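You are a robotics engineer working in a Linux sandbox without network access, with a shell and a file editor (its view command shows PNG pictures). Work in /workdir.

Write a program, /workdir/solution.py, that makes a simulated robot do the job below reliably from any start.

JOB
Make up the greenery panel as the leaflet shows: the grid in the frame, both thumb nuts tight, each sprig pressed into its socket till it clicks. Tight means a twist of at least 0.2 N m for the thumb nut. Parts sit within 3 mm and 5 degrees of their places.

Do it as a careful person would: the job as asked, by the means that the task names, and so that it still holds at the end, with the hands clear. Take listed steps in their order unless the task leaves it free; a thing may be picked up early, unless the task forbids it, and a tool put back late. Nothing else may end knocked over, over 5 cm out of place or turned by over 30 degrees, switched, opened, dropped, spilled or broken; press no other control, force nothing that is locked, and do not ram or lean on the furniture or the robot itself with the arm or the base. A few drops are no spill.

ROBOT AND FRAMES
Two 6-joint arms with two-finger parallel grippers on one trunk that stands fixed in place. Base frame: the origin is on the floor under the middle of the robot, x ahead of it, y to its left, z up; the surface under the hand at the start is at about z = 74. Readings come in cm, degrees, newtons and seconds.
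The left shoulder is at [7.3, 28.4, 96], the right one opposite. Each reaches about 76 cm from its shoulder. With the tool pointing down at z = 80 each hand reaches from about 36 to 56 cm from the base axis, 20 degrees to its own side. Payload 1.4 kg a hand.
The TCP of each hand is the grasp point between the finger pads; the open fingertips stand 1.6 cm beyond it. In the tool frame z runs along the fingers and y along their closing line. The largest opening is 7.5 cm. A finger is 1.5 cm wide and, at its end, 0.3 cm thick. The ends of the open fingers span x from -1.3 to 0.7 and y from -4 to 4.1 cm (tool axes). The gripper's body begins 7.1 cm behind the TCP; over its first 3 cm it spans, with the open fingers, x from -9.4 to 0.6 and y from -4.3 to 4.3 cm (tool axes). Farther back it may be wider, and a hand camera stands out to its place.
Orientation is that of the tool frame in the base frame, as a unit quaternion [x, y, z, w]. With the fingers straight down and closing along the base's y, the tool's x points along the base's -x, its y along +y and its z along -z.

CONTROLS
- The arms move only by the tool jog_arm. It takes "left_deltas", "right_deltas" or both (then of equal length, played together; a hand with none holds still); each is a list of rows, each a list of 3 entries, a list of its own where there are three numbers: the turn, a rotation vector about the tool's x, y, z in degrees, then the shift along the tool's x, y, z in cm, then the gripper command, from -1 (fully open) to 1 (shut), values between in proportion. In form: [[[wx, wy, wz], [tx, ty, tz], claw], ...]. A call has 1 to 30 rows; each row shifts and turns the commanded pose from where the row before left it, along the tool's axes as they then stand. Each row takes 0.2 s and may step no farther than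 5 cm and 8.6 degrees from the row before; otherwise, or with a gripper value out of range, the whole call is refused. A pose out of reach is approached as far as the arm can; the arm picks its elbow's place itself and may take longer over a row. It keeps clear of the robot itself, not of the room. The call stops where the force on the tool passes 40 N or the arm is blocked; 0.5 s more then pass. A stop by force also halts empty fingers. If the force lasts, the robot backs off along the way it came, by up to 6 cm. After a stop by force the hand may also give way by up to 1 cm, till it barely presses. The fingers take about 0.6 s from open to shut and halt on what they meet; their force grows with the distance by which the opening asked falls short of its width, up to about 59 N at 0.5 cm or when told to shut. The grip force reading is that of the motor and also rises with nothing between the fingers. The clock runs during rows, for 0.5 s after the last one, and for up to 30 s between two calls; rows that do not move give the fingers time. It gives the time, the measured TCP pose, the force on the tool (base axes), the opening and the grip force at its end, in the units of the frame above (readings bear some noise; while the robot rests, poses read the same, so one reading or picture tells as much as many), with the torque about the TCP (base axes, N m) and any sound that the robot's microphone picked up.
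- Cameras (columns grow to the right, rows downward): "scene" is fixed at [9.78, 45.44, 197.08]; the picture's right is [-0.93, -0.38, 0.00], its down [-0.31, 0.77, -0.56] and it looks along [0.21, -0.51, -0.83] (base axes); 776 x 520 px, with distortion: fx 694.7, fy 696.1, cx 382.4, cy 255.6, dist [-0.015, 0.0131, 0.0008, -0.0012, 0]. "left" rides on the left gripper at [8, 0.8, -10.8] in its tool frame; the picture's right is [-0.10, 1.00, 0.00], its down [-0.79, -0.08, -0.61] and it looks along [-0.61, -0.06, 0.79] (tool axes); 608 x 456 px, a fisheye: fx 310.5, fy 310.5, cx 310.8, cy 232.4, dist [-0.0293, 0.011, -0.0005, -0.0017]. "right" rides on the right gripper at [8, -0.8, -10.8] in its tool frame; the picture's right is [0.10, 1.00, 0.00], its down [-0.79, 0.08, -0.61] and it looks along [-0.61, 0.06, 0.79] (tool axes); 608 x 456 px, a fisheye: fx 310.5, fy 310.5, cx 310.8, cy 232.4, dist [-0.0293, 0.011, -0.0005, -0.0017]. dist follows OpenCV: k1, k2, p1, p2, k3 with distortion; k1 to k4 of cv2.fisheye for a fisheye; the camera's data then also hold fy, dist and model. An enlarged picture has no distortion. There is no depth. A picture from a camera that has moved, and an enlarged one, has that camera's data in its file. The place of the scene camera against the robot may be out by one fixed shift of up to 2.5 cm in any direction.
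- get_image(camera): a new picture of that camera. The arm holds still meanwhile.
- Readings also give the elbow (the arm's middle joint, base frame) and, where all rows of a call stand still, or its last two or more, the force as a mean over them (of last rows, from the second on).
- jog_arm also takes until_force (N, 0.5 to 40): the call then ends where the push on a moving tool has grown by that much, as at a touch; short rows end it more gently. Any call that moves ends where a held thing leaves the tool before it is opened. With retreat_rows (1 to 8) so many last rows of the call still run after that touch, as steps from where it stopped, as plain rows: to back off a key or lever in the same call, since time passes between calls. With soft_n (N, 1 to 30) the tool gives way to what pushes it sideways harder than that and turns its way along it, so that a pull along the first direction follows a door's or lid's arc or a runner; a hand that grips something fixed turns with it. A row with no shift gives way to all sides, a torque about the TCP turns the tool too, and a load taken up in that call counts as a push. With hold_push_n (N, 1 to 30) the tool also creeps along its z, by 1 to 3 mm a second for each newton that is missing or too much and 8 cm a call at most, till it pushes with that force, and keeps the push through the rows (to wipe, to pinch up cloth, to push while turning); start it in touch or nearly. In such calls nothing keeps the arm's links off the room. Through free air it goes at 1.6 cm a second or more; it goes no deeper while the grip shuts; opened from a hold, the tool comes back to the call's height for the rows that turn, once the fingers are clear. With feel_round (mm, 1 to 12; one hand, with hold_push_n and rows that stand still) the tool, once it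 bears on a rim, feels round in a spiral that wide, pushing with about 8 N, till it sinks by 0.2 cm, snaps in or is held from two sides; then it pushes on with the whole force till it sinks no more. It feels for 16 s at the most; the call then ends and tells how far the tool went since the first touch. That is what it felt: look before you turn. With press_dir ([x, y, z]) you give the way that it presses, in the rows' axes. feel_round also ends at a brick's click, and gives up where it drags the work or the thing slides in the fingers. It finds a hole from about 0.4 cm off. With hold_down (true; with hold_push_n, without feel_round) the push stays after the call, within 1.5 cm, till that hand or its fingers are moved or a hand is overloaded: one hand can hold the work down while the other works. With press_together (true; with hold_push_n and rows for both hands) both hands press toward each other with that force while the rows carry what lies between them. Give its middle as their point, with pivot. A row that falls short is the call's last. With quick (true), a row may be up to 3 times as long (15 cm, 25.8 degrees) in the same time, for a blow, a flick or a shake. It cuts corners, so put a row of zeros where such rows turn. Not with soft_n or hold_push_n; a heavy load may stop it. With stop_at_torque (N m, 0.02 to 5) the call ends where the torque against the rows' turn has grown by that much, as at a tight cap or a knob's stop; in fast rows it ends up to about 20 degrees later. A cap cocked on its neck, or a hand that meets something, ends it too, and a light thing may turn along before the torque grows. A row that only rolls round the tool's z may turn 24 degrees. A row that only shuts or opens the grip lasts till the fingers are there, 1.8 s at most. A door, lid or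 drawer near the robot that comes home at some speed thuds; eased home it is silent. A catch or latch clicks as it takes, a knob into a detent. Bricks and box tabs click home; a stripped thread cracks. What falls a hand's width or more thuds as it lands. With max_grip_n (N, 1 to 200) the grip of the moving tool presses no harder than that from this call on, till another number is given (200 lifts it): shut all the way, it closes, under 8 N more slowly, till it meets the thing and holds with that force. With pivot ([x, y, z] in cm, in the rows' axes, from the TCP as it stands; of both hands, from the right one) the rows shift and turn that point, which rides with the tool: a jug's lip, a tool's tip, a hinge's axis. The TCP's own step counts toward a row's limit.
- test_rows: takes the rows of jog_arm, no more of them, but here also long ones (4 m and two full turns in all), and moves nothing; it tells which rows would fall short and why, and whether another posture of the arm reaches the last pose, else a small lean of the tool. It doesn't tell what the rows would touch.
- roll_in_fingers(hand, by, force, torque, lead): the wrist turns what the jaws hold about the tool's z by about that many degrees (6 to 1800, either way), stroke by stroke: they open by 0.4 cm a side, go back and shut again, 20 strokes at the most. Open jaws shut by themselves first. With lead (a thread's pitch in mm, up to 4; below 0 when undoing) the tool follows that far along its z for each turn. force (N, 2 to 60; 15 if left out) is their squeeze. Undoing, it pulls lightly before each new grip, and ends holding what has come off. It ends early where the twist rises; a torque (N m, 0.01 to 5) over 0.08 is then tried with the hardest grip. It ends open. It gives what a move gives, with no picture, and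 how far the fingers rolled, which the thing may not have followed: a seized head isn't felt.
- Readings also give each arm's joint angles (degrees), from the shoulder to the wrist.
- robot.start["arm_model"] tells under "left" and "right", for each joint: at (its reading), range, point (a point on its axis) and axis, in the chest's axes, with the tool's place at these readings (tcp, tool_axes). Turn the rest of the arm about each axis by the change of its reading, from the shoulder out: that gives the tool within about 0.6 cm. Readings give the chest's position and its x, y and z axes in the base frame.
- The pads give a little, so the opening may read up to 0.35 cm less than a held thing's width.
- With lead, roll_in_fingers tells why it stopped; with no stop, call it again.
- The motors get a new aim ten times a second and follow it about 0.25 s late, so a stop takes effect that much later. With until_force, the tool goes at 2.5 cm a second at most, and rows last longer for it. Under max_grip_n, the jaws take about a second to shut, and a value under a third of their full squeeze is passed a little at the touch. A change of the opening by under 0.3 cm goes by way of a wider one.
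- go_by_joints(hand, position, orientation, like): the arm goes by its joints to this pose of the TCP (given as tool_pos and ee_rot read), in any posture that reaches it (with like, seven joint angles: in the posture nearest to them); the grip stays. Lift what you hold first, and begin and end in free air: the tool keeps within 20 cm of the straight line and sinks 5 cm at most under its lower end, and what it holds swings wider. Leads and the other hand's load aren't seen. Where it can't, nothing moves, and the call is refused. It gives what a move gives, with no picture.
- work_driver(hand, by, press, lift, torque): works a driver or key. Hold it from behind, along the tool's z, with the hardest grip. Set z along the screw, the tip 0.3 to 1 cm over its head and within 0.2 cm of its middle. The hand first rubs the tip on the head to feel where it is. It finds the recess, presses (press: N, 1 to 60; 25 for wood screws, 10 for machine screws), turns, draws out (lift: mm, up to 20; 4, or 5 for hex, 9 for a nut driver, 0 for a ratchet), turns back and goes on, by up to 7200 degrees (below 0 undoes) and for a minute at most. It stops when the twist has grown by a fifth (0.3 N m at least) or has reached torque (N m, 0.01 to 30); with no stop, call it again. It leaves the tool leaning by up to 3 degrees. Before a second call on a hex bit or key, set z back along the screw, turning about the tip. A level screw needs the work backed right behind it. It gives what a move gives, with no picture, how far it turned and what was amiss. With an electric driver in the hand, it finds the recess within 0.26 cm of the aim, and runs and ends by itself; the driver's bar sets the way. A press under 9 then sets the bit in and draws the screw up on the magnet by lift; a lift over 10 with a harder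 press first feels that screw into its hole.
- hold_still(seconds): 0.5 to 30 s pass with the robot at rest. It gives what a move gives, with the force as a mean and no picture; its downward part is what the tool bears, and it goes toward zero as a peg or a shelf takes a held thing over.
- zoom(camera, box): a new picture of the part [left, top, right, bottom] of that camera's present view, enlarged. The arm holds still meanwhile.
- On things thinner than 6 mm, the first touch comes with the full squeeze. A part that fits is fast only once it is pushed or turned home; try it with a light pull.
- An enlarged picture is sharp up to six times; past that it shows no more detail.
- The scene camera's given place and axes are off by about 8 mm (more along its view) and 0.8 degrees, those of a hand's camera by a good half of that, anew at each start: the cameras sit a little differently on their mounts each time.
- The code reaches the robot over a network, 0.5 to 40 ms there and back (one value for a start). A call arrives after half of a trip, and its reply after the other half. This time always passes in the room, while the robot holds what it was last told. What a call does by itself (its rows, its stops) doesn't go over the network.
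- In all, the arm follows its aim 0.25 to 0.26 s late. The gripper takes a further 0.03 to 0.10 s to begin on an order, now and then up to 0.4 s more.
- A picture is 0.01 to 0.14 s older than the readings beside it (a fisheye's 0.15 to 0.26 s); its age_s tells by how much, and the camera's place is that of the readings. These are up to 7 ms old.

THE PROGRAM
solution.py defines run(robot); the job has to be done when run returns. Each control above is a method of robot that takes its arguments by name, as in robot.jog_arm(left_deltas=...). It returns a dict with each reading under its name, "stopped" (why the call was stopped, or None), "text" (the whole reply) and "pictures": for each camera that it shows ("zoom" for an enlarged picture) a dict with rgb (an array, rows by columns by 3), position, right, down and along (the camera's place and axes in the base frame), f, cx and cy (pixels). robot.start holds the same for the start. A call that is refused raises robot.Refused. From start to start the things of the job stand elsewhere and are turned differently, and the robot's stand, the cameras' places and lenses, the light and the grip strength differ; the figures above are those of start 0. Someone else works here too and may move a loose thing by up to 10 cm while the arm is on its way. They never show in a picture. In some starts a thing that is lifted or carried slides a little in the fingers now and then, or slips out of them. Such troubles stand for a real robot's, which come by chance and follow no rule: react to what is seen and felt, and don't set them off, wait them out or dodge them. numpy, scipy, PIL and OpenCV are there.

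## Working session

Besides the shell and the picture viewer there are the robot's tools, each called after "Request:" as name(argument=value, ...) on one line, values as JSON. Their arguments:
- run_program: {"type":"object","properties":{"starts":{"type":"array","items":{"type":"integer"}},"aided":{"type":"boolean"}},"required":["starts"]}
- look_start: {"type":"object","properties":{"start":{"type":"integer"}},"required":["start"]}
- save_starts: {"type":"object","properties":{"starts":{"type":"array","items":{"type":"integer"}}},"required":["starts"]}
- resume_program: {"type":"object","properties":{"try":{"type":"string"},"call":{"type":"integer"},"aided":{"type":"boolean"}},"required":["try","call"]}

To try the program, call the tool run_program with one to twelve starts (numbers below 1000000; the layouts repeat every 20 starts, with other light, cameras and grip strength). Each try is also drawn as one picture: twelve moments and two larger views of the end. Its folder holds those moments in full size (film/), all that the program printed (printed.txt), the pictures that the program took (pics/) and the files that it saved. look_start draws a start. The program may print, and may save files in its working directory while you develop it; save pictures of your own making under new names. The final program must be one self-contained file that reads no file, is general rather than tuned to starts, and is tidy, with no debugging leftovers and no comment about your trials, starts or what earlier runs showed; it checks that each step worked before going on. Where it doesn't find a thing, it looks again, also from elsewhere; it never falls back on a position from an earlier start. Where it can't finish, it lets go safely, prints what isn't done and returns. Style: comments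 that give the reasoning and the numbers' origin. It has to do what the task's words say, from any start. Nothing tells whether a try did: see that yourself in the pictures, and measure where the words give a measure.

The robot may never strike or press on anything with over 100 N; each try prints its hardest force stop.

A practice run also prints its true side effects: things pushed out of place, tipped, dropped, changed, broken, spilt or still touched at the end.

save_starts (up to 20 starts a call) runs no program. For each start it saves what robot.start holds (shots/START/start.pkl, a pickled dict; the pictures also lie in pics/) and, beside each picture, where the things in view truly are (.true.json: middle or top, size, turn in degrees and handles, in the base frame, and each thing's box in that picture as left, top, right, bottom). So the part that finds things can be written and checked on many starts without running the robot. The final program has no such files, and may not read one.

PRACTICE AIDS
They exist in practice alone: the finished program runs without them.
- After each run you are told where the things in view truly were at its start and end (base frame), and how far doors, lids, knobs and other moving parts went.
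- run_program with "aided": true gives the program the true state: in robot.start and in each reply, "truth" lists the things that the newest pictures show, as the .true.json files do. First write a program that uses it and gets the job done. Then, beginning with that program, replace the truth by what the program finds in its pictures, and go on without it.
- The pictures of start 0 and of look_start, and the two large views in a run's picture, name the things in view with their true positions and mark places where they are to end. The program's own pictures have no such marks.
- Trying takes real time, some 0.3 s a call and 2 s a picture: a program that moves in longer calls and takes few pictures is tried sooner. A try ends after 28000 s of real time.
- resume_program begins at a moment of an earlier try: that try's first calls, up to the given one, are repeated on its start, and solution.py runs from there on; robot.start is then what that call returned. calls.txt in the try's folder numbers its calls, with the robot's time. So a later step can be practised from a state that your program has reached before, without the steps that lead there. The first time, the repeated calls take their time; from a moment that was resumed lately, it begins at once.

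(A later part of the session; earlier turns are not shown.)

Request:
run_program(starts=[154,159,140,141,142,143])

```text
start 154: the program crashed; ended at 952 s after 558 calls; force stops 0; side effects: sprig grass1 is still touched; sprig grass1 does not stay where it was left; picture: runs/047_start154/film.png
truly, at the start (base frame, cm): lattice grid middle [46.1, 26.2, 74.9], turned -106.0 degrees; thumb nut middle [30.0, 1.8, 75.0], turned 99.0 degrees; thumb nut middle [34.8, 7.7, 75.0], turned 103.0 degrees; boxwood sprig middle [53.3, -45.2, 76.7], turned -82.0 degrees; purple flower sprig middle [51.7, -26.6, 75.7], turned 117.0 degrees; yellow grass sprig middle [28.2, -22.7, 76.7], turned -20.0 degrees; boxwood sprig middle [61.4, -42.3, 76.7], turned -100.0 degrees; yellow grass sprig middle [44.5, -38.6, 76.7], turned -98.0 degrees; white flower sprig middle [30.8, -44.8, 76.7], turned 70.0 degrees; yellow grass sprig middle [73.9, -34.4, 76.7], turned -168.0 degrees; boxwood sprig middle [31.7, -36.3, 77.1], turned -90.0 degrees; yellow grass sprig middle [44.4, -44.9, 76.7], turned -97.0 degrees; purple flower sprig middle [38.8, -27.1, 76.7], turned -46.0 degrees; boxwood sprig middle [59.9, -27.2, 76.7], turned -50.0 degrees; purple tier middle [35.7, -55.0, 76.5], turned -90.0 degrees; yellow tier middle [35.7, -70.0, 76.5], turned -90.0 degrees
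truly, at the end (base frame, cm): lattice grid middle [49.2, -7.9, 75.8], turned -90.0 degrees; thumb nut middle [49.1, -19.2, 76.7], turned 144.0 degrees; thumb nut middle [49.3, 3.2, 76.7], turned 162.0 degrees; boxwood sprig middle [53.3, -45.2, 76.7], turned -82.0 degrees; purple flower sprig middle [51.7, -26.6, 75.7], turned 117.0 degrees; yellow grass sprig middle [55.1, -11.4, 79.4], turned -73.0 degrees; boxwood sprig middle [61.4, -42.3, 76.7], turned -100.0 degrees; yellow grass sprig middle [44.5, -38.6, 76.7], turned -98.0 degrees; white flower sprig middle [49.2, -7.9, 78.3], turned -140.0 degrees; yellow grass sprig middle [73.9, -34.4, 76.7], turned -168.0 degrees; boxwood sprig middle [31.7, -36.3, 77.1], turned -90.0 degrees; yellow grass sprig middle [44.4, -44.9, 76.7], turned -97.0 degrees; purple flower sprig middle [41.0, -26.6, 76.1], turned -47.0 degrees; boxwood sprig middle [59.9, -27.2, 76.7], turned -50.0 degrees; wall frame middle [49.2, -8.0, 75.3], turned -90.0 degrees; leaflet middle [74.6, -7.6, 87.3], turned -89.0 degrees
truly, parts that move: brown box right lid wing turns from 90 (shut) to 0 (open) degrees: 0 at the start, 0 to 0 on the way, 0 at the end; brown box lid flap turns from 90 (shut) to 0 (open) degrees: 0 at the start, 0 to 0 on the way, 0 at the end
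Traceback (most recent call last):
  File "solution.py", line 2472, in run
    try: job.do()
         ~~~~~~^^
  File "solution.py", line 2017, in do
    while steps and self.attempt(*steps[0], 6):
                    ~~~~~~~~~~~~^^^^^^^^^^^^^^
  File "solution.py", line 2028, in attempt
    step()
    ~~~~^^
  File "solution.py", line 2320, in plant
    self.make_good()
    ~~~~~~~~~~~~~~^^
  File "solution.py", line 2337, in make_good
    self.fill(top, self.due[top])
    ~~~~~~~~~^^^^^^^^^^^^^^^^^^^^
  File "solution.py", line 2376, in fill
    if self.press(arm, self.mate(apply(self.grid.T, top), find_socket, 0.5)):
                       ~~~~~~~~~^^^^^^^^^^^^^^^^^^^^^^^^^^^^^^^^^^^^^^^^^^^
  File "solution.py", line 2562, in my_mate
    try: return mate(job, target, *a)
                ~~~~^^^^^^^^^^^^^^^^^
  File "solution.py", line 1917, in mate
    arm.ease_down(raised(T, -0.9), 7)
    ~~~~~~~~~~~~~^^^^^^^^^^^^^^^^^^^^
  File "solution.py", line 2571, in my_ease
    try: return ease(arm, T, force)
                ~~~~^^^^^^^^^^^^^^^
  File "solution.py", line 1036, in ease_down
    self.jog([step])
    ~~~~~~~~^^^^^^^^
  File "solution.py", line 2568, in my_jog
    if n[0] % 4 == 0 and n[0]: arm.zoom(on[0] + 0.5 * UP, 2.5)
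                               ~~~~~~~~^^^^^^^^^^^^^^^^^^^^^^^
  File "solution.py", line 2454, in g
    dump((q, a, J.in_hand, J.held, J.things, J.grid, J.frame), f'p/{_count[0]}.pkl', arm.robot); log(f'  #{_count[0]}', name)
    ~~~~^^^^^^^^^^^^^^^^^^^^^^^^^^^^^^^^^^^^^^^^^^^^^^^^^^^^^^^^^^^^^^^^^^^^^^^^^^^^^^^^^^^^^^^
  File "solution.py", line 2418, in dump
    with open(f, 'wb') as fh: p = _P(fh); p.robot = robot; p.room = room; p.dump(o)
                                                                          ~~~~~~^^^
AttributeError: Can't get local object 'watch.<locals>.my_ease.<locals>.my_jog'

start 159: the program crashed; ended at 714 s after 391 calls; force stops 0; side effects: sprig white1 is still touched; picture: runs/047_start159/film.png
truly, at the start (base frame, cm): lattice grid middle [22.1, 48.7, 74.9], turned 40.0 degrees; thumb nut middle [23.7, 3.9, 75.0], turned 178.0 degrees; thumb nut middle [55.9, -18.3, 75.0], turned -75.0 degrees; boxwood sprig middle [51.9, -13.6, 77.1], turned -45.0 degrees; purple flower sprig middle [54.9, -1.3, 77.1], turned -45.0 degrees; yellow grass sprig middle [35.6, -11.2, 76.7], turned 52.0 degrees; boxwood sprig middle [66.5, -8.5, 76.7], turned 122.0 degrees; yellow grass sprig middle [59.5, -5.9, 77.1], turned -45.0 degrees; white flower sprig middle [74.2, 13.2, 76.7], turned 89.0 degrees; yellow grass sprig middle [40.3, -2.0, 76.7], turned 33.0 degrees; boxwood sprig middle [41.6, -16.1, 76.7], turned -74.0 degrees; yellow grass sprig middle [61.4, -14.2, 76.7], turned 33.0 degrees; purple flower sprig middle [32.2, -0.3, 76.7], turned 176.0 degrees; boxwood sprig middle [73.3, -2.1, 76.7], turned 32.0 degrees; wall frame middle [40.4, 15.0, 75.3], turned -45.0 degrees; leaflet middle [58.3,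 38.5, 87.3], turned -38.0 degrees
truly, at the end (base frame, cm): lattice grid middle [40.5, 15.0, 75.8], turned 135.0 degrees; thumb nut middle [48.4, 7.1, 76.7], turned -122.0 degrees; boxwood sprig middle [51.9, -13.6, 77.1], turned -45.0 degrees; purple flower sprig middle [54.9, -1.3, 77.1], turned -45.0 degrees; yellow grass sprig middle [35.6, -11.2, 76.7], turned 52.0 degrees; boxwood sprig middle [66.5, -8.5, 76.7], turned 122.0 degrees; yellow grass sprig middle [59.5, -5.9, 77.1], turned -45.0 degrees; white flower sprig middle [40.4, 15.0, 79.3], turned 119.0 degrees; yellow grass sprig middle [40.3, -2.0, 76.7], turned 33.0 degrees; boxwood sprig middle [41.6, -16.1, 76.7], turned -74.0 degrees; yellow grass sprig middle [61.4, -14.2, 76.7], turned 33.0 degrees; purple flower sprig middle [32.2, -0.3, 76.7], turned 176.0 degrees; boxwood sprig middle [73.3, -2.1, 76.7], turned 32.0 degrees; wall frame middle [40.5, 15.0, 75.3], turned -45.0 degrees; sprig holder middle [55.3, -5.5, 74.8], turned -45.0 degrees; leaflet middle [58.3, 38.5, 87.3], turned -38.0 degrees
truly, parts that move: brown box lid flap turns from 90 (shut) to 0 (open) degrees: 0 at the start, 0 to 0 on the way, 0 at the end; brown box left lid wing turns from 90 (shut) to 0 (open) degrees: 0 at the start, 0 to 0 on the way, 0 at the end
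Traceback (most recent call last):
  File "solution.py", line 2472, in run
    try: job.do()
         ~~~~~~^^
  File "solution.py", line 2017, in do
    while steps and self.attempt(*steps[0], 6):
                    ~~~~~~~~~~~~^^^^^^^^^^^^^^
  File "solution.py", line 2028, in attempt
    step()
    ~~~~^^
  File "solution.py", line 2320, in plant
    self.make_good()
    ~~~~~~~~~~~~~~^^
  File "solution.py", line 2337, in make_good
    self.fill(top, self.due[top])
    ~~~~~~~~~^^^^^^^^^^^^^^^^^^^^
  File "solution.py", line 2376, in fill
    if self.press(arm, self.mate(apply(self.grid.T, top), find_socket, 0.5)):
                       ~~~~~~~~~^^^^^^^^^^^^^^^^^^^^^^^^^^^^^^^^^^^^^^^^^^^
  File "solution.py", line 2562, in my_mate
    try: return mate(job, target, *a)
                ~~~~^^^^^^^^^^^^^^^^^
  File "solution.py", line 1917, in mate
    arm.ease_down(raised(T, -0.9), 7)
    ~~~~~~~~~~~~~^^^^^^^^^^^^^^^^^^^^
  File "solution.py", line 2571, in my_ease
    try: return ease(arm, T, force)
                ~~~~^^^^^^^^^^^^^^^
  File "solution.py", line 1036, in ease_down
    self.jog([step])
    ~~~~~~~~^^^^^^^^
  File "solution.py", line 2568, in my_jog
    if n[0] % 4 == 0 and n[0]: arm.zoom(on[0] + 0.5 * UP, 2.5)
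                               ~~~~~~~~^^^^^^^^^^^^^^^^^^^^^^^
  File "solution.py", line 2454, in g
    dump((q, a, J.in_hand, J.held, J.things, J.grid, J.frame), f'p/{_count[0]}.pkl', arm.robot); log(f'  #{_count[0]}', name)
    ~~~~^^^^^^^^^^^^^^^^^^^^^^^^^^^^^^^^^^^^^^^^^^^^^^^^^^^^^^^^^^^^^^^^^^^^^^^^^^^^^^^^^^^^^^^
  File "solution.py", line 2418, in dump
    with open(f, 'wb') as fh: p = _P(fh); p.robot = robot; p.room = room; p.dump(o)
                                                                          ~~~~~~^^^
AttributeError: Can't get local object 'watch.<locals>.my_ease.<locals>.my_jog'

start 140: the program crashed; ended at 678 s after 370 calls; force stops 0; side effects: sprig white1 is still touched; picture: runs/047_start140/film.png
truly, at the start (base frame, cm): lattice grid middle [33.5, 7.9, 74.9], turned 166.0 degrees; thumb nut middle [52.9, -20.1, 75.0], turned -101.0 degrees; thumb nut middle [45.5, -8.5, 75.0], turned -46.0 degrees; boxwood sprig middle [19.4, -61.2, 76.7], turned 84.0 degrees; purple flower sprig middle [40.7, -46.0, 76.0], turned -112.0 degrees; yellow grass sprig middle [23.2, -24.3, 76.7], turned 147.0 degrees; boxwood sprig middle [43.3, -56.3, 77.1], turned -90.0 degrees; yellow grass sprig middle [43.1, -63.9, 76.7], turned 93.0 degrees; white flower sprig middle [17.7, -51.4, 76.7], turned -16.0 degrees; yellow grass sprig middle [55.3, -51.9, 76.7], turned 165.0 degrees; boxwood sprig middle [22.5, -35.9, 76.7], turned 11.0 degrees; yellow grass sprig middle [27.8, -68.4, 76.8], turned 0.0 degrees; purple flower sprig middle [55.0, -61.3, 76.7], turned 136.0 degrees; boxwood sprig middle [53.0, -42.7, 76.7], turned -97.0 degrees; wall frame middle [39.2, -28.0, 75.3], turned -90.0 degrees; brown box lid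 flap middle [32.2, 25.0, 74.1], turned to 0.0 degrees (shut 90.0, open 0.0)
truly, at the end (base frame, cm): lattice grid middle [39.2, -27.9, 75.8], turned 89.0 degrees; thumb nut middle [39.2, -39.2, 76.7], turned -149.0 degrees; thumb nut middle [39.3, -16.8, 76.7], turned 40.0 degrees; boxwood sprig middle [19.4, -61.2, 76.7], turned 84.0 degrees; purple flower sprig middle [40.7, -46.0, 76.0], turned -112.0 degrees; yellow grass sprig middle [23.2, -24.3, 76.7], turned 147.0 degrees; boxwood sprig middle [43.3, -56.3, 77.1], turned -90.0 degrees; yellow grass sprig middle [43.1, -63.9, 76.7], turned 93.0 degrees; white flower sprig middle [39.3, -28.0, 79.3], turned -66.0 degrees; yellow grass sprig middle [55.3, -51.9, 76.7], turned 165.0 degrees; boxwood sprig middle [22.5, -35.9, 76.7], turned 11.0 degrees; yellow grass sprig middle [27.8, -68.4, 76.8], turned 0.0 degrees; purple flower sprig middle [55.0, -61.3, 76.7], turned 136.0 degrees; boxwood sprig middle [53.0, -42.7, 76.7], turned -97.0 degrees; wall frame middle [39.3, -28.0, 75.3], turned -90.0 degrees; brown box right back ear middle [21.5, 46.0, 74.1], turned to 0.0 degrees (shut 90.0, open 0.0)
truly, parts that move: brown box lid flap turns from 90 (shut) to 0 (open) degrees: 0 at the start, 0 to 0 on the way, 0 at the end; brown box right lid wing turns from 90 (shut) to 0 (open) degrees: 0 at the start, 0 to 0 on the way, 0 at the end; brown box lid turns from 90 (shut) to 0 (open) degrees: 0 at the start, 0 to 0 on the way, 0 at the end; brown box left lid wing turns from 90 (shut) to 0 (open) degrees: 0 at the start, 0 to 0 on the way, 0 at the end; brown box back wall turns from 90 (shut) to 0 (open) degrees: -0 at the start, -0 to -0 on the way, -0 at the end; brown box right back ear turns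 from 90 (shut) to 0 (open) degrees: 0 at the start, 0 to 0 on the way, 0 at the end
Traceback (most recent call last):
  File "solution.py", line 2472, in run
    try: job.do()
         ~~~~~~^^
  File "solution.py", line 2017, in do
    while steps and self.attempt(*steps[0], 6):
                    ~~~~~~~~~~~~^^^^^^^^^^^^^^
  File "solution.py", line 2028, in attempt
    step()
    ~~~~^^
  File "solution.py", line 2320, in plant
    self.make_good()
    ~~~~~~~~~~~~~~^^
  File "solution.py", line 2337, in make_good
    self.fill(top, self.due[top])
    ~~~~~~~~~^^^^^^^^^^^^^^^^^^^^
  File "solution.py", line 2376, in fill
    if self.press(arm, self.mate(apply(self.grid.T, top), find_socket, 0.5)):
                       ~~~~~~~~~^^^^^^^^^^^^^^^^^^^^^^^^^^^^^^^^^^^^^^^^^^^
  File "solution.py", line 2562, in my_mate
    try: return mate(job, target, *a)
                ~~~~^^^^^^^^^^^^^^^^^
  File "solution.py", line 1917, in mate
    arm.ease_down(raised(T, -0.9), 7)
    ~~~~~~~~~~~~~^^^^^^^^^^^^^^^^^^^^
  File "solution.py", line 2571, in my_ease
    try: return ease(arm, T, force)
                ~~~~^^^^^^^^^^^^^^^
  File "solution.py", line 1036, in ease_down
    self.jog([step])
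    ~~~~~~~~^^^^^^^^
  File "solution.py", line 2568, in my_jog
    if n[0] % 4 == 0 and n[0]: arm.zoom(on[0] + 0.5 * UP, 2.5)
                               ~~~~~~~~^^^^^^^^^^^^^^^^^^^^^^^
  File "solution.py", line 2454, in g
    dump((q, a, J.in_hand, J.held, J.things, J.grid, J.frame), f'p/{_count[0]}.pkl', arm.robot); log(f'  #{_count[0]}', name)
    ~~~~^^^^^^^^^^^^^^^^^^^^^^^^^^^^^^^^^^^^^^^^^^^^^^^^^^^^^^^^^^^^^^^^^^^^^^^^^^^^^^^^^^^^^^^
  File "solution.py", line 2418, in dump
    with open(f, 'wb') as fh: p = _P(fh); p.robot = robot; p.room = room; p.dump(o)
                                                                          ~~~~~~^^^
AttributeError: Can't get local object 'watch.<locals>.my_ease.<locals>.my_jog'

start 141: the program crashed; ended at 748 s after 417 calls; force stops 0; side effects: sprig white1 is still touched; picture: runs/047_start141/film.png
truly, at the start (base frame, cm): lattice grid middle [36.9, 7.1, 74.9], turned -143.0 degrees; thumb nut middle [21.1, -45.9, 75.0], turned 174.0 degrees; boxwood sprig middle [34.5, -58.0, 76.7], turned -152.0 degrees; purple flower sprig middle [36.0, -43.3, 76.8], turned -135.0 degrees; yellow grass sprig middle [26.7, -44.7, 77.1], turned -90.0 degrees; boxwood sprig middle [58.2, -58.5, 76.7], turned 65.0 degrees; yellow grass sprig middle [42.9, -51.3, 77.1], turned -90.0 degrees; white flower sprig middle [25.8, -20.0, 76.7], turned 79.0 degrees; yellow grass sprig middle [64.7, -45.8, 76.7], turned -45.0 degrees; boxwood sprig middle [26.7, -51.3, 77.1], turned -90.0 degrees; yellow grass sprig middle [27.1, -28.2, 76.7], turned -141.0 degrees; purple flower sprig middle [49.4, -59.2, 76.7], turned 111.0 degrees; boxwood sprig middle [55.8, -42.7, 76.7], turned 60.0 degrees;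 purple tier middle [30.7, -70.0, 76.5], turned -90.0 degrees; yellow tier middle [30.7, -85.0, 76.5], turned -90.0 degrees; drawer divider middle [43.2, -70.0, 76.1], turned -90.0 degrees
truly, at the end (base frame, cm): lattice grid middle [44.1, -23.1, 75.8], turned -91.0 degrees; thumb nut middle [44.3, -11.8, 76.7], turned 161.0 degrees; thumb nut middle [44.1, -34.2, 76.7], turned 74.0 degrees; boxwood sprig middle [34.5, -58.0, 76.7], turned -152.0 degrees; purple flower sprig middle [36.0, -43.3, 76.8], turned -135.0 degrees; yellow grass sprig middle [26.7, -44.7, 77.1], turned -90.0 degrees; boxwood sprig middle [58.2, -58.5, 76.7], turned 65.0 degrees; yellow grass sprig middle [42.9, -51.3, 77.1], turned -90.0 degrees; white flower sprig middle [44.2, -23.1, 79.3], turned 70.0 degrees; yellow grass sprig middle [64.7, -45.8, 76.7], turned -45.0 degrees; boxwood sprig middle [26.7, -51.3, 77.1], turned -90.0 degrees; yellow grass sprig middle [27.1, -28.2, 76.7], turned -141.0 degrees; purple flower sprig middle [49.4, -59.2, 76.7], turned 111.0 degrees; boxwood sprig middle [55.8, -42.7, 76.7], turned 60.0 degrees; wall frame middle [44.2, -23.0, 75.3], turned -91.0 degrees; brown box right lid wing middle [27.5, 39.9, 74.1], turned to 0.0 degrees (shut 90.0, open 0.0)
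truly, parts that move: brown box lid flap turns from 90 (shut) to 0 (open) degrees: 0 at the start, 0 to 0 on the way, 0 at the end; brown box right lid wing turns from 90 (shut) to 0 (open) degrees: 0 at the start, 0 to 0 on the way, 0 at the end; brown box lid turns from 90 (shut) to 0 (open) degrees: 0 at the start, 0 to 0 on the way, 0 at the end; brown box back wall turns from 90 (shut) to 0 (open) degrees: -0 at the start, -0 to -0 on the way, -0 at the end; brown box right back ear turns from 90 (shut) to 0 (open) degrees: 0 at the start, 0 to 0 on the way, 0 at the end
thumb nut 2: what the right hand held has slipped out
Traceback (most recent call last):
  File "solution.py", line 2472, in run
    try: job.do()
         ~~~~~~^^
  File "solution.py", line 2017, in do
    while steps and self.attempt(*steps[0], 6):
                    ~~~~~~~~~~~~^^^^^^^^^^^^^^
  File "solution.py", line 2028, in attempt
    step()
    ~~~~^^
  File "solution.py", line 2320, in plant
    self.make_good()
    ~~~~~~~~~~~~~~^^
  File "solution.py", line 2337, in make_good
    self.fill(top, self.due[top])
    ~~~~~~~~~^^^^^^^^^^^^^^^^^^^^
  File "solution.py", line 2376, in fill
    if self.press(arm, self.mate(apply(self.grid.T, top), find_socket, 0.5)):
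                       ~~~~~~~~~^^^^^^^^^^^^^^^^^^^^^^^^^^^^^^^^^^^^^^^^^^^
  File "solution.py", line 2562, in my_mate
    try: return mate(job, target, *a)
                ~~~~^^^^^^^^^^^^^^^^^
  File "solution.py", line 1917, in mate
    arm.ease_down(raised(T, -0.9), 7)
    ~~~~~~~~~~~~~^^^^^^^^^^^^^^^^^^^^
  File "solution.py", line 2571, in my_ease
    try: return ease(arm, T, force)
                ~~~~^^^^^^^^^^^^^^^
  File "solution.py", line 1036, in ease_down
    self.jog([step])
    ~~~~~~~~^^^^^^^^
  File "solution.py", line 2568, in my_jog
    if n[0] % 4 == 0 and n[0]: arm.zoom(on[0] + 0.5 * UP, 2.5)
                               ~~~~~~~~^^^^^^^^^^^^^^^^^^^^^^^
  File "solution.py", line 2454, in g
    dump((q, a, J.in_hand, J.held, J.things, J.grid, J.frame), f'p/{_count[0]}.pkl', arm.robot); log(f'  #{_count[0]}', name)
    ~~~~^^^^^^^^^^^^^^^^^^^^^^^^^^^^^^^^^^^^^^^^^^^^^^^^^^^^^^^^^^^^^^^^^^^^^^^^^^^^^^^^^^^^^^^
  File "solution.py", line 2418, in dump
    with open(f, 'wb') as fh: p = _P(fh); p.robot = robot; p.room = room; p.dump(o)
                                                                          ~~~~~~^^^
AttributeError: Can't get local object 'watch.<locals>.my_ease.<locals>.my_jog'

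start 142: the program ran to its end; ended at 1388 s after 974 calls; force stops 0; side effects: sprig grass3 is still touched; picture: runs/047_start142/film.png
truly, at the start (base frame, cm): lattice grid middle [47.6, 14.5, 74.9], turned 4.0 degrees; thumb nut middle [25.6, -16.8, 75.0], turned 49.0 degrees; thumb nut middle [26.8, -30.5, 75.0], turned 127.0 degrees; boxwood sprig middle [34.9, -57.5, 76.7], turned 102.0 degrees; purple flower sprig middle [25.1, -59.4, 76.7], turned -110.0 degrees; yellow grass sprig middle [30.7, -23.5, 76.7], turned -174.0 degrees; boxwood sprig middle [58.2, -38.5, 76.7], turned -91.0 degrees; yellow grass sprig middle [22.5, -44.6, 76.7], turned -154.0 degrees; white flower sprig middle [36.4, -42.0, 76.7], turned 114.0 degrees; yellow grass sprig middle [57.6, -46.4, 76.7], turned -77.0 degrees; boxwood sprig middle [26.7, -51.3, 77.1], turned -90.0 degrees; yellow grass sprig middle [23.6, -36.6, 76.7], turned 12.0 degrees; purple flower sprig middle [47.9, -58.7, 76.7], turned 26.0 degrees; boxwood sprig middle [59.7, -52.9, 76.7], turned -4.0 degrees; sprig holder middle [40.2, -48.0, 74.8], turned -90.0 degrees; wall frame middle [44.2, -23.0, 75.3], turned -90.0 degrees
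truly, at the end (base frame, cm): lattice grid middle [44.2, -23.0, 75.8], turned -90.0 degrees; thumb nut middle [44.2, -34.1, 76.7], turned 74.0 degrees; thumb nut middle [44.3, -11.7, 76.7], turned -129.0 degrees; boxwood sprig middle [34.9, -57.5, 76.7], turned 102.0 degrees; purple flower sprig middle [25.1, -59.4, 76.7], turned -110.0 degrees; yellow grass sprig middle [30.7, -23.5, 76.7], turned -174.0 degrees; boxwood sprig middle [58.2, -38.5, 76.7], turned -91.0 degrees; yellow grass sprig middle [50.1, -26.4, 78.3], turned 26.0 degrees; white flower sprig middle [44.2, -23.0, 78.3], turned -75.0 degrees; yellow grass sprig middle [44.4, -29.6, 78.3], turned -50.0 degrees; boxwood sprig middle [26.7, -51.3, 77.1], turned -90.0 degrees; yellow grass sprig middle [44.3, -16.2, 78.3], turned 170.0 degrees; purple flower sprig middle [47.9, -58.7, 76.7], turned 26.0 degrees; boxwood sprig middle [59.7, -52.9, 76.7], turned -4.0 degrees; wall frame middle [44.3, -22.9, 75.3], turned -90.0 degrees; sprig holder middle [40.2, -48.0, 74.8], turned -90.0 degrees
truly, parts that move: brown box lid flap turns from 90 (shut) to 0 (open) degrees: 0 at the start, 0 to 0 on the way, 0 at the end; brown box right lid wing turns from 90 (shut) to 0 (open) degrees: 0 at the start, 0 to 0 on the way, 0 at the end; brown box lid turns from 90 (shut) to 0 (open) degrees: 0 at the start, 0 to 0 on the way, 0 at the end; brown box left lid wing turns from 90 (shut) to 0 (open) degrees: 0 at the start, 0 to 0 on the way, 0 at the end; brown box back wall turns from 90 (shut) to 0 (open) degrees: -0 at the start, -0 to -0 on the way, -0 at the end; brown box right back ear turns from 90 (shut) to 0 (open) degrees: 0 at the start, 0 to 0 on the way, 0 at the end
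yellow sprig 3: the yellow sprig does not click
yellow sprig 3: the yellow sprig does not click
yellow sprig 3: the yellow sprig does not click
aborted

start 143: the program crashed; ended at 803 s after 485 calls; force stops 0; side effects: sprig grass2 is still touched; picture: runs/047_start143/film.png
truly, at the start (base frame, cm): lattice grid middle [47.7, 7.2, 74.9], turned 1.0 degrees; thumb nut middle [39.6, -9.7, 75.0], turned -117.0 degrees; thumb nut middle [28.8, -33.5, 75.0], turned -34.0 degrees; boxwood sprig middle [44.2, -64.9, 76.7], turned -80.0 degrees; purple flower sprig middle [37.6, -46.9, 76.2], turned 36.0 degrees; yellow grass sprig middle [30.8, -47.0, 76.7], turned -117.0 degrees; boxwood sprig middle [29.7, -39.6, 76.7], turned 114.0 degrees; yellow grass sprig middle [62.5, -63.4, 76.7], turned 127.0 degrees; white flower sprig middle [34.8, -20.9, 76.7], turned -107.0 degrees; yellow grass sprig middle [70.1, -54.7, 76.7], turned -46.0 degrees; boxwood sprig middle [30.0, -27.8, 76.7], turned 99.0 degrees; yellow grass sprig middle [42.5, -56.3, 77.1], turned -90.0 degrees; purple flower sprig middle [37.7, -63.3, 76.7], turned 95.0 degrees; boxwood sprig middle [28.7, -62.3, 76.7], turned -160.0 degrees; sprig holder middle [45.2, -53.0, 74.8], turned -90.0 degrees; wall frame middle [49.2, -28.0, 75.3], turned -90.0 degrees
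truly, at the end (base frame, cm): lattice grid middle [49.2, -28.0, 75.8], turned -90.0 degrees; thumb nut middle [49.3, -16.8, 76.7], turned -33.0 degrees; thumb nut middle [49.1, -39.2, 76.7], turned -1.0 degrees; boxwood sprig middle [44.2, -64.9, 76.7], turned -80.0 degrees; purple flower sprig middle [37.6, -46.9, 76.2], turned 36.0 degrees; yellow grass sprig middle [55.1, -31.5, 78.3], turned 14.0 degrees; boxwood sprig middle [29.7, -39.6, 76.7], turned 114.0 degrees; yellow grass sprig middle [49.2, -34.8, 79.3], turned -173.0 degrees; white flower sprig middle [49.2, -28.0, 78.3], turned -47.0 degrees; yellow grass sprig middle [70.1, -54.7, 76.7], turned -46.0 degrees; boxwood sprig middle [30.0, -27.8, 76.7], turned 99.0 degrees; yellow grass sprig middle [49.3, -21.2, 78.3], turned 80.0 degrees; purple flower sprig middle [37.7, -63.3, 76.7], turned 95.0 degrees; boxwood sprig middle [28.7, -62.3, 76.7], turned -160.0 degrees; wall frame middle [49.2, -28.0, 75.3], turned -91.0 degrees; sprig holder middle [45.2, -53.0, 74.8], turned -90.0 degrees
truly, parts that move: brown box lid flap turns from 90 (shut) to 0 (open) degrees: 0 at the start, 0 to 0 on the way, 0 at the end; brown box right lid wing turns from 90 (shut) to 0 (open) degrees: 0 at the start, 0 to 0 on the way, 0 at the end; brown box back wall turns from 90 (shut) to 0 (open) degrees: -0 at the start, -0 to -0 on the way, -0 at the end; brown box lid turns from 90 (shut) to 0 (open) degrees: 0 at the start, 0 to 0 on the way, 0 at the end; brown box right side turns from 90 (shut) to 0 (open) degrees: -0 at the start, -0 to -0 on the way, -0 at the end; brown box right back ear turns from 90 (shut) to 0 (open) degrees: 0 at the start, 0 to 0 on the way, 0 at the end
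Traceback (most recent call last):
  File "solution.py", line 2472, in run
    try: job.do()
         ~~~~~~^^
  File "solution.py", line 2017, in do
    while steps and self.attempt(*steps[0], 6):
                    ~~~~~~~~~~~~^^^^^^^^^^^^^^
  File "solution.py", line 2028, in attempt
    step()
    ~~~~^^
  File "solution.py", line 2320, in plant
    self.make_good()
    ~~~~~~~~~~~~~~^^
  File "solution.py", line 2337, in make_good
    self.fill(top, self.due[top])
    ~~~~~~~~~^^^^^^^^^^^^^^^^^^^^
  File "solution.py", line 2376, in fill
    if self.press(arm, self.mate(apply(self.grid.T, top), find_socket, 0.5)):
                       ~~~~~~~~~^^^^^^^^^^^^^^^^^^^^^^^^^^^^^^^^^^^^^^^^^^^
  File "solution.py", line 2562, in my_mate
    try: return mate(job, target, *a)
                ~~~~^^^^^^^^^^^^^^^^^
  File "solution.py", line 1917, in mate
    arm.ease_down(raised(T, -0.9), 7)
    ~~~~~~~~~~~~~^^^^^^^^^^^^^^^^^^^^
  File "solution.py", line 2571, in my_ease
    try: return ease(arm, T, force)
                ~~~~^^^^^^^^^^^^^^^
  File "solution.py", line 1036, in ease_down
    self.jog([step])
    ~~~~~~~~^^^^^^^^
  File "solution.py", line 2568, in my_jog
    if n[0] % 4 == 0 and n[0]: arm.zoom(on[0] + 0.5 * UP, 2.5)
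                               ~~~~~~~~^^^^^^^^^^^^^^^^^^^^^^^
  File "solution.py", line 2454, in g
    dump((q, a, J.in_hand, J.held, J.things, J.grid, J.frame), f'p/{_count[0]}.pkl', arm.robot); log(f'  #{_count[0]}', name)
    ~~~~^^^^^^^^^^^^^^^^^^^^^^^^^^^^^^^^^^^^^^^^^^^^^^^^^^^^^^^^^^^^^^^^^^^^^^^^^^^^^^^^^^^^^^^
  File "solution.py", line 2418, in dump
    with open(f, 'wb') as fh: p = _P(fh); p.robot = robot; p.room = room; p.dump(o)
                                                                          ~~~~~~^^^
AttributeError: Can't get local object 'watch.<locals>.my_ease.<locals>.my_jog'
```

```bash
cd /workdir && ls runs | tail -12 && cat dev/hooks.py && cat dev/build.sh
```

```text
046_start154
046_start155
046_start156
046_start157
046_start158
046_start159
047_start140
047_start141
047_start142
047_start143
047_start154
047_start159


# ---- development hooks (never part of the final file)
import pickle as _pickle
np.set_printoptions(precision=2, suppress=True, linewidth=190)
def log(*a):
    with open('log.txt', 'a') as f: print(*[round(float(x), 2) if isinstance(x, (float, np.floating)) else x for x in a], file=f)
class _P(_pickle.Pickler):
    def persistent_id(s, o):
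        if isinstance(o, Picture):
            for k in ('smooth', 'colours', 'clear'): o.__dict__.pop(k, None)
            o.masks = {}
        if isinstance(o, type) and globals().get(o.__name__) is o and o.__module__ == __name__: return 'class ' + o.__name__
        if isinstance(o, Room) and not s.room: return 'room'
        return 'robot' if o is s.robot and o is not None else None
def dump(o, f, robot=None, room=False):
    with open(f, 'wb') as fh: p = _P(fh); p.robot = robot; p.room = room; p.dump(o)
def undump(f, robot=None):
    import os
    u = _pickle.Unpickler(open(f, 'rb'))
    u.persistent_load = lambda i: robot if i == 'robot' else undump(os.path.dirname(f) + '/room.pkl') if i == 'room' else globals()[i[6:]]
    return u.load()
_count = [0]; _last = [0]; STEP_CALLS = 260
class Abort(BaseException): pass
class Counting:
    def __init__(s, r): s._r = r; s.start = r.start; s.Refused = r.Refused
    def __getattr__(s, n):
        f = getattr(s._r, n)
        def g(**k):
            _count[0] += 1
            if _count[0] - _last[0] > STEP_CALLS: log('ABORT'); raise Abort
            r = f(**k)
            if n == 'jog_arm':
                h = 'left' if 'left_deltas' in k else 'right'; rows = k[h + '_deltas']
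                with open('trace.txt', 'a') as t: print(_count[0], r['time_s'], h[0], len(rows), np.sum([x[0] for x in rows], 0), np.sum([x[1] for x in rows], 0), '->', r[h + '_tool_pos'], r[h + '_wrist_force'], r[h + '_moment'], r[h + '_finger_gap'], bool(r['stopped']), 'snap' in r['text'], file=t)
            if r.get('stopped') and 'as was asked' not in r['stopped'] and 'amount asked' not in r['stopped'] and 'bears again' not in r['stopped']: log('  STOP', _count[0], r['stopped'][:150])
            for l in r['text'].splitlines():
                if l.startswith('heard') and 'snap' not in l or 'out of reach' in l: log('  NOTE', _count[0], l[:220])
            return r
        return g
def checkpoint(job, left):
    import os
    if not os.path.exists('room.pkl'): dump(job.room, 'room.pkl', room=True)
    _last[0] = _count[0]
    dump((job, left, _count[0]), f'cp{left}.pkl', job.robot); log('checkpoint', left, 'call', _count[0])
def _wrap(name):
    f = getattr(Arm, name)
    def g(arm, *a):
        import os, copy
        p = f(arm, *a); os.makedirs('p', exist_ok=True)
        q = copy.copy(p); q.rgb = cv2.imencode('.jpg', p.rgb[:, :, ::-1], [1, 97, cv2.IMWRITE_JPEG_SAMPLING_FACTOR, cv2.IMWRITE_JPEG_SAMPLING_FACTOR_444])[1]; q.arm = copy.copy(arm); q.arm.lens = q.arm.reply = None
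        J = _job[0]
        dump((q, a, J.in_hand, J.held, J.things, J.grid, J.frame), f'p/{_count[0]}.pkl', arm.robot); log(f'  #{_count[0]}', name)
        return p
    setattr(Arm, name, g)
_job = [None]
_wrap('look'); _wrap('zoom')
RESUME = None
def run(robot):
    robot = Counting(robot)
    if RESUME:
        job, left, _count[0] = undump(RESUME, robot)
        for arm in job.arms: arm.read(robot.start)
        every = Job.steps
        Job.steps = lambda s: list(every(s))[-left:][:LIMIT]
    else:
        job = Job(robot); every = Job.steps
        Job.steps = lambda s: [x for x in every(s) if not any(k in x[0] for k in SKIP)]
    _job[0] = job
    _last[0] = _count[0]
    try: job.do()
    except Abort: print('aborted')
    except Exception:
        import traceback; log(traceback.format_exc()); raise
LIMIT = None; SKIP = ()
def log_path(job, arm, path):
    c = job.clearance(arm, path, arm.gap).min()
    if c < 0.8: log('PATHCLEAR', _count[0], c)
def log_heads(pics):
    for kind in (NUT, *PLANTING): log('heads', kind.name, np.array([s for s, _ in find_heads(pics, kind)[:kind.count + 2]]))
def only(table):
    import os
    s = int(os.getcwd().split('start')[-1]) % 20
    def plant_at(job, kind, xy):
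        if not hasattr(job, 'picked'): job.picked = {}
        t = job.picked.setdefault(xy, min((t for t in job.things if t.kind == kind and not t.fitted), key=lambda t: norm(t.centre[:2] - xy)))
        old = Job.plan
        Job.plan = lambda j, thing, *a: old(j, thing, *a) if thing is t or thing.kind != kind else Plan(np.inf, None, thing, None)
        try: job.plant(kind)
        finally: Job.plan = old
    def steps(job):
        yield "finding the parts", job.survey
        yield "the grid in the frame", job.seat_grid
        for kind, *xy in table[s]: yield kind.name, partial(plant_at, job, kind, tuple(xy))
    Job.steps = steps
FALLEN = {0: [(YELLOW, 28, -68), (PURPLE, 41, -46)], 3: [(PURPLE, 38, -47)], 7: [(YELLOW, 71, -33)], 8: [(WHITE, 33, -31)], 10: [(YELLOW, 51, -26)],
          11: [(BOXWOOD, 39, -46)], 14: [(PURPLE, 52, -27), (YELLOW, 74, -34)], 16: [(WHITE, 36, -19)], 19: [(YELLOW, 40, -2), (WHITE, 74, 13), (BOXWOOD, 73, -2)], 9: [(YELLOW, 25, -28)]}
def drops(table):
    """table: start -> {step name: fraction of the first carry at which the thing is let fall}"""
    import os
    todo = dict(table[int(os.getcwd().split('start')[-1])]); now = [None]
    attempt, travel, every = Job.attempt, Cell.travel, Job.steps
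    names = list(todo)
    def my_attempt(job, name, *a): now[0] = name; return attempt(job, name, *a)
    def my_travel(job, arm, goal, load=None):
        if load is None or todo.get(now[0]) is None: return travel(job, arm, goal, load)
        f = todo.pop(now[0]); path = job.route(arm, goal, load)
        arm.follow(path[:max(1, round(f * len(path)))], 4.0)
        log('DROP', arm.T[:3, 3]); arm.set_gap(min(arm.gap + 2.5, 7.5)); arm.pause(3); arm.shut(40)
        raise Trouble('dropped on purpose')
    Job.attempt, Cell.travel = my_attempt, my_travel
    Job.steps = lambda job: [x for i, x in enumerate(every(job)) if i < 2 or x[0] in names]
G_, N1, N2, W1 = 'the grid in the frame', 'thumb nut 1', 'thumb nut 2', 'white sprig 1'
Y1, Y2, Y3, Y4 = (f'yellow sprig {i}' for i in (1, 2, 3, 4))
import os as _os
START = int(_os.getcwd().split('start')[-1]) if 'start' in _os.getcwd() else -1
def tilts(angles):
    """each sprig is stood on its socket with the next of these tilts"""
    upright, plant, now = Handler.upright, Job.plant, {}
    def my_plant(job, kind, n): now['a'] = now.setdefault((kind, n), angles[len(now) % len(angles)]); log('TILT', now['a']); return plant(job, kind, n)
    def my_upright(job, R, foot):
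        T = upright(job, R, foot); foot = np.asarray(foot, float)
        return T if job.held.kind == NUT else pose(rot(T[:3, 1] * now['a']), foot) @ shift(-foot) @ T
    Handler.upright, Job.plant = my_upright, my_plant
P1, P2 = 'purple sprig 1', 'purple sprig 2'
B1, B2, B3, B4 = (f'boxwood sprig {i}' for i in (1, 2, 3, 4))
def panel_drops(names):
    """the sprigs of these steps are let fall over a random point of the planted panel"""
    todo, now, rng = set(names), [None], np.random.default_rng(START)
    attempt, travel = Job.attempt, Cell.travel
    def my_attempt(job, name, *a): now[0] = name; return attempt(job, name, *a)
    def my_travel(job, arm, goal, load=None):
        if load is None or now[0] not in todo or norm(goal[:2, 3] - job.grid.T[:2, 3]) > 13: return travel(job, arm, goal, load)
        todo.remove(now[0]); p = apply(job.grid.T, [*rng.uniform([-9, -5], [9, 5]), 11.5])
        arm.follow(job.route(arm, arm.reachable(pose(goal[:3, :3], p)[None])[0], load), 4.0)
        log('DROP', apply(inv(job.grid.T), arm.T[:3, 3])); arm.set_gap(min(arm.gap + 2.5, 7.5)); arm.pause(3); arm.shut(40)
        raise Trouble('dropped on purpose')
    Job.attempt, Cell.travel = my_attempt, my_travel
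def pulls(table):
    """after these steps' click the sprig is levered / pulled till it pops"""
    todo, now = dict(table), [None]
    attempt, press = Job.attempt, Job.press
    def my_attempt(job, name, *a): now[0] = name; return attempt(job, name, *a)
    def my_press(job, arm, socket):
        ok = press(job, arm, socket)
        if ok and now[0] in todo:
            how = todo.pop(now[0]); T = arm.T
            for i in range(1, 9):
                arm.move(pose(rot(T[:3, 0] * [1, 1, 0] * 3 * i), socket + 0.05 * i * UP) @ shift(-socket) @ T)
                if arm.pops: break
            log('PULLED', i, arm.value('wrist_force'), arm.value('moment'), len(arm.pops))
            arm.move(raised(T, 0.4))
            if how and arm.pops: arm.move(raised(T, 1.8)); arm.move_by([how, how, 0])
        return ok
    Job.attempt, Job.press = my_attempt, my_press
def watch():
    """pictures during the descent of a sprig"""
    ease, mate, on = Arm.ease_down, Handler.mate, []
    def my_mate(job, target, *a):
        on[:] = [target] if job.held.kind != NUT else []
        try: return mate(job, target, *a)
        finally: on[:] = []
    def my_ease(arm, T, force):
        if not on or lean_of(T) < 40: return ease(arm, T, force)
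        jog, n = arm.jog, [0]
        def my_jog(*a, **k):
            if n[0] % 4 == 0 and n[0]: arm.zoom(on[0] + 0.5 * UP, 2.5)
            n[0] += 1; return jog(*a, **k)
        arm.jog = my_jog
        try: return ease(arm, T, force)
        finally: del arm.jog; arm.zoom(on[0] + 0.5 * UP, 2.5)
    Arm.ease_down, Handler.mate = my_ease, my_mate
#!/bin/bash
# build.sh [extra python line]: development build
cd /workdir; cat src/*.py dev/hooks.py > dev/sol.py; cp dev/sol.py solution.py; echo "$1" >> solution.py; python3 -m pyflakes solution.py 2>/dev/null
python3 -c "import ast;ast.parse(open('/workdir/solution.py').read())"
```

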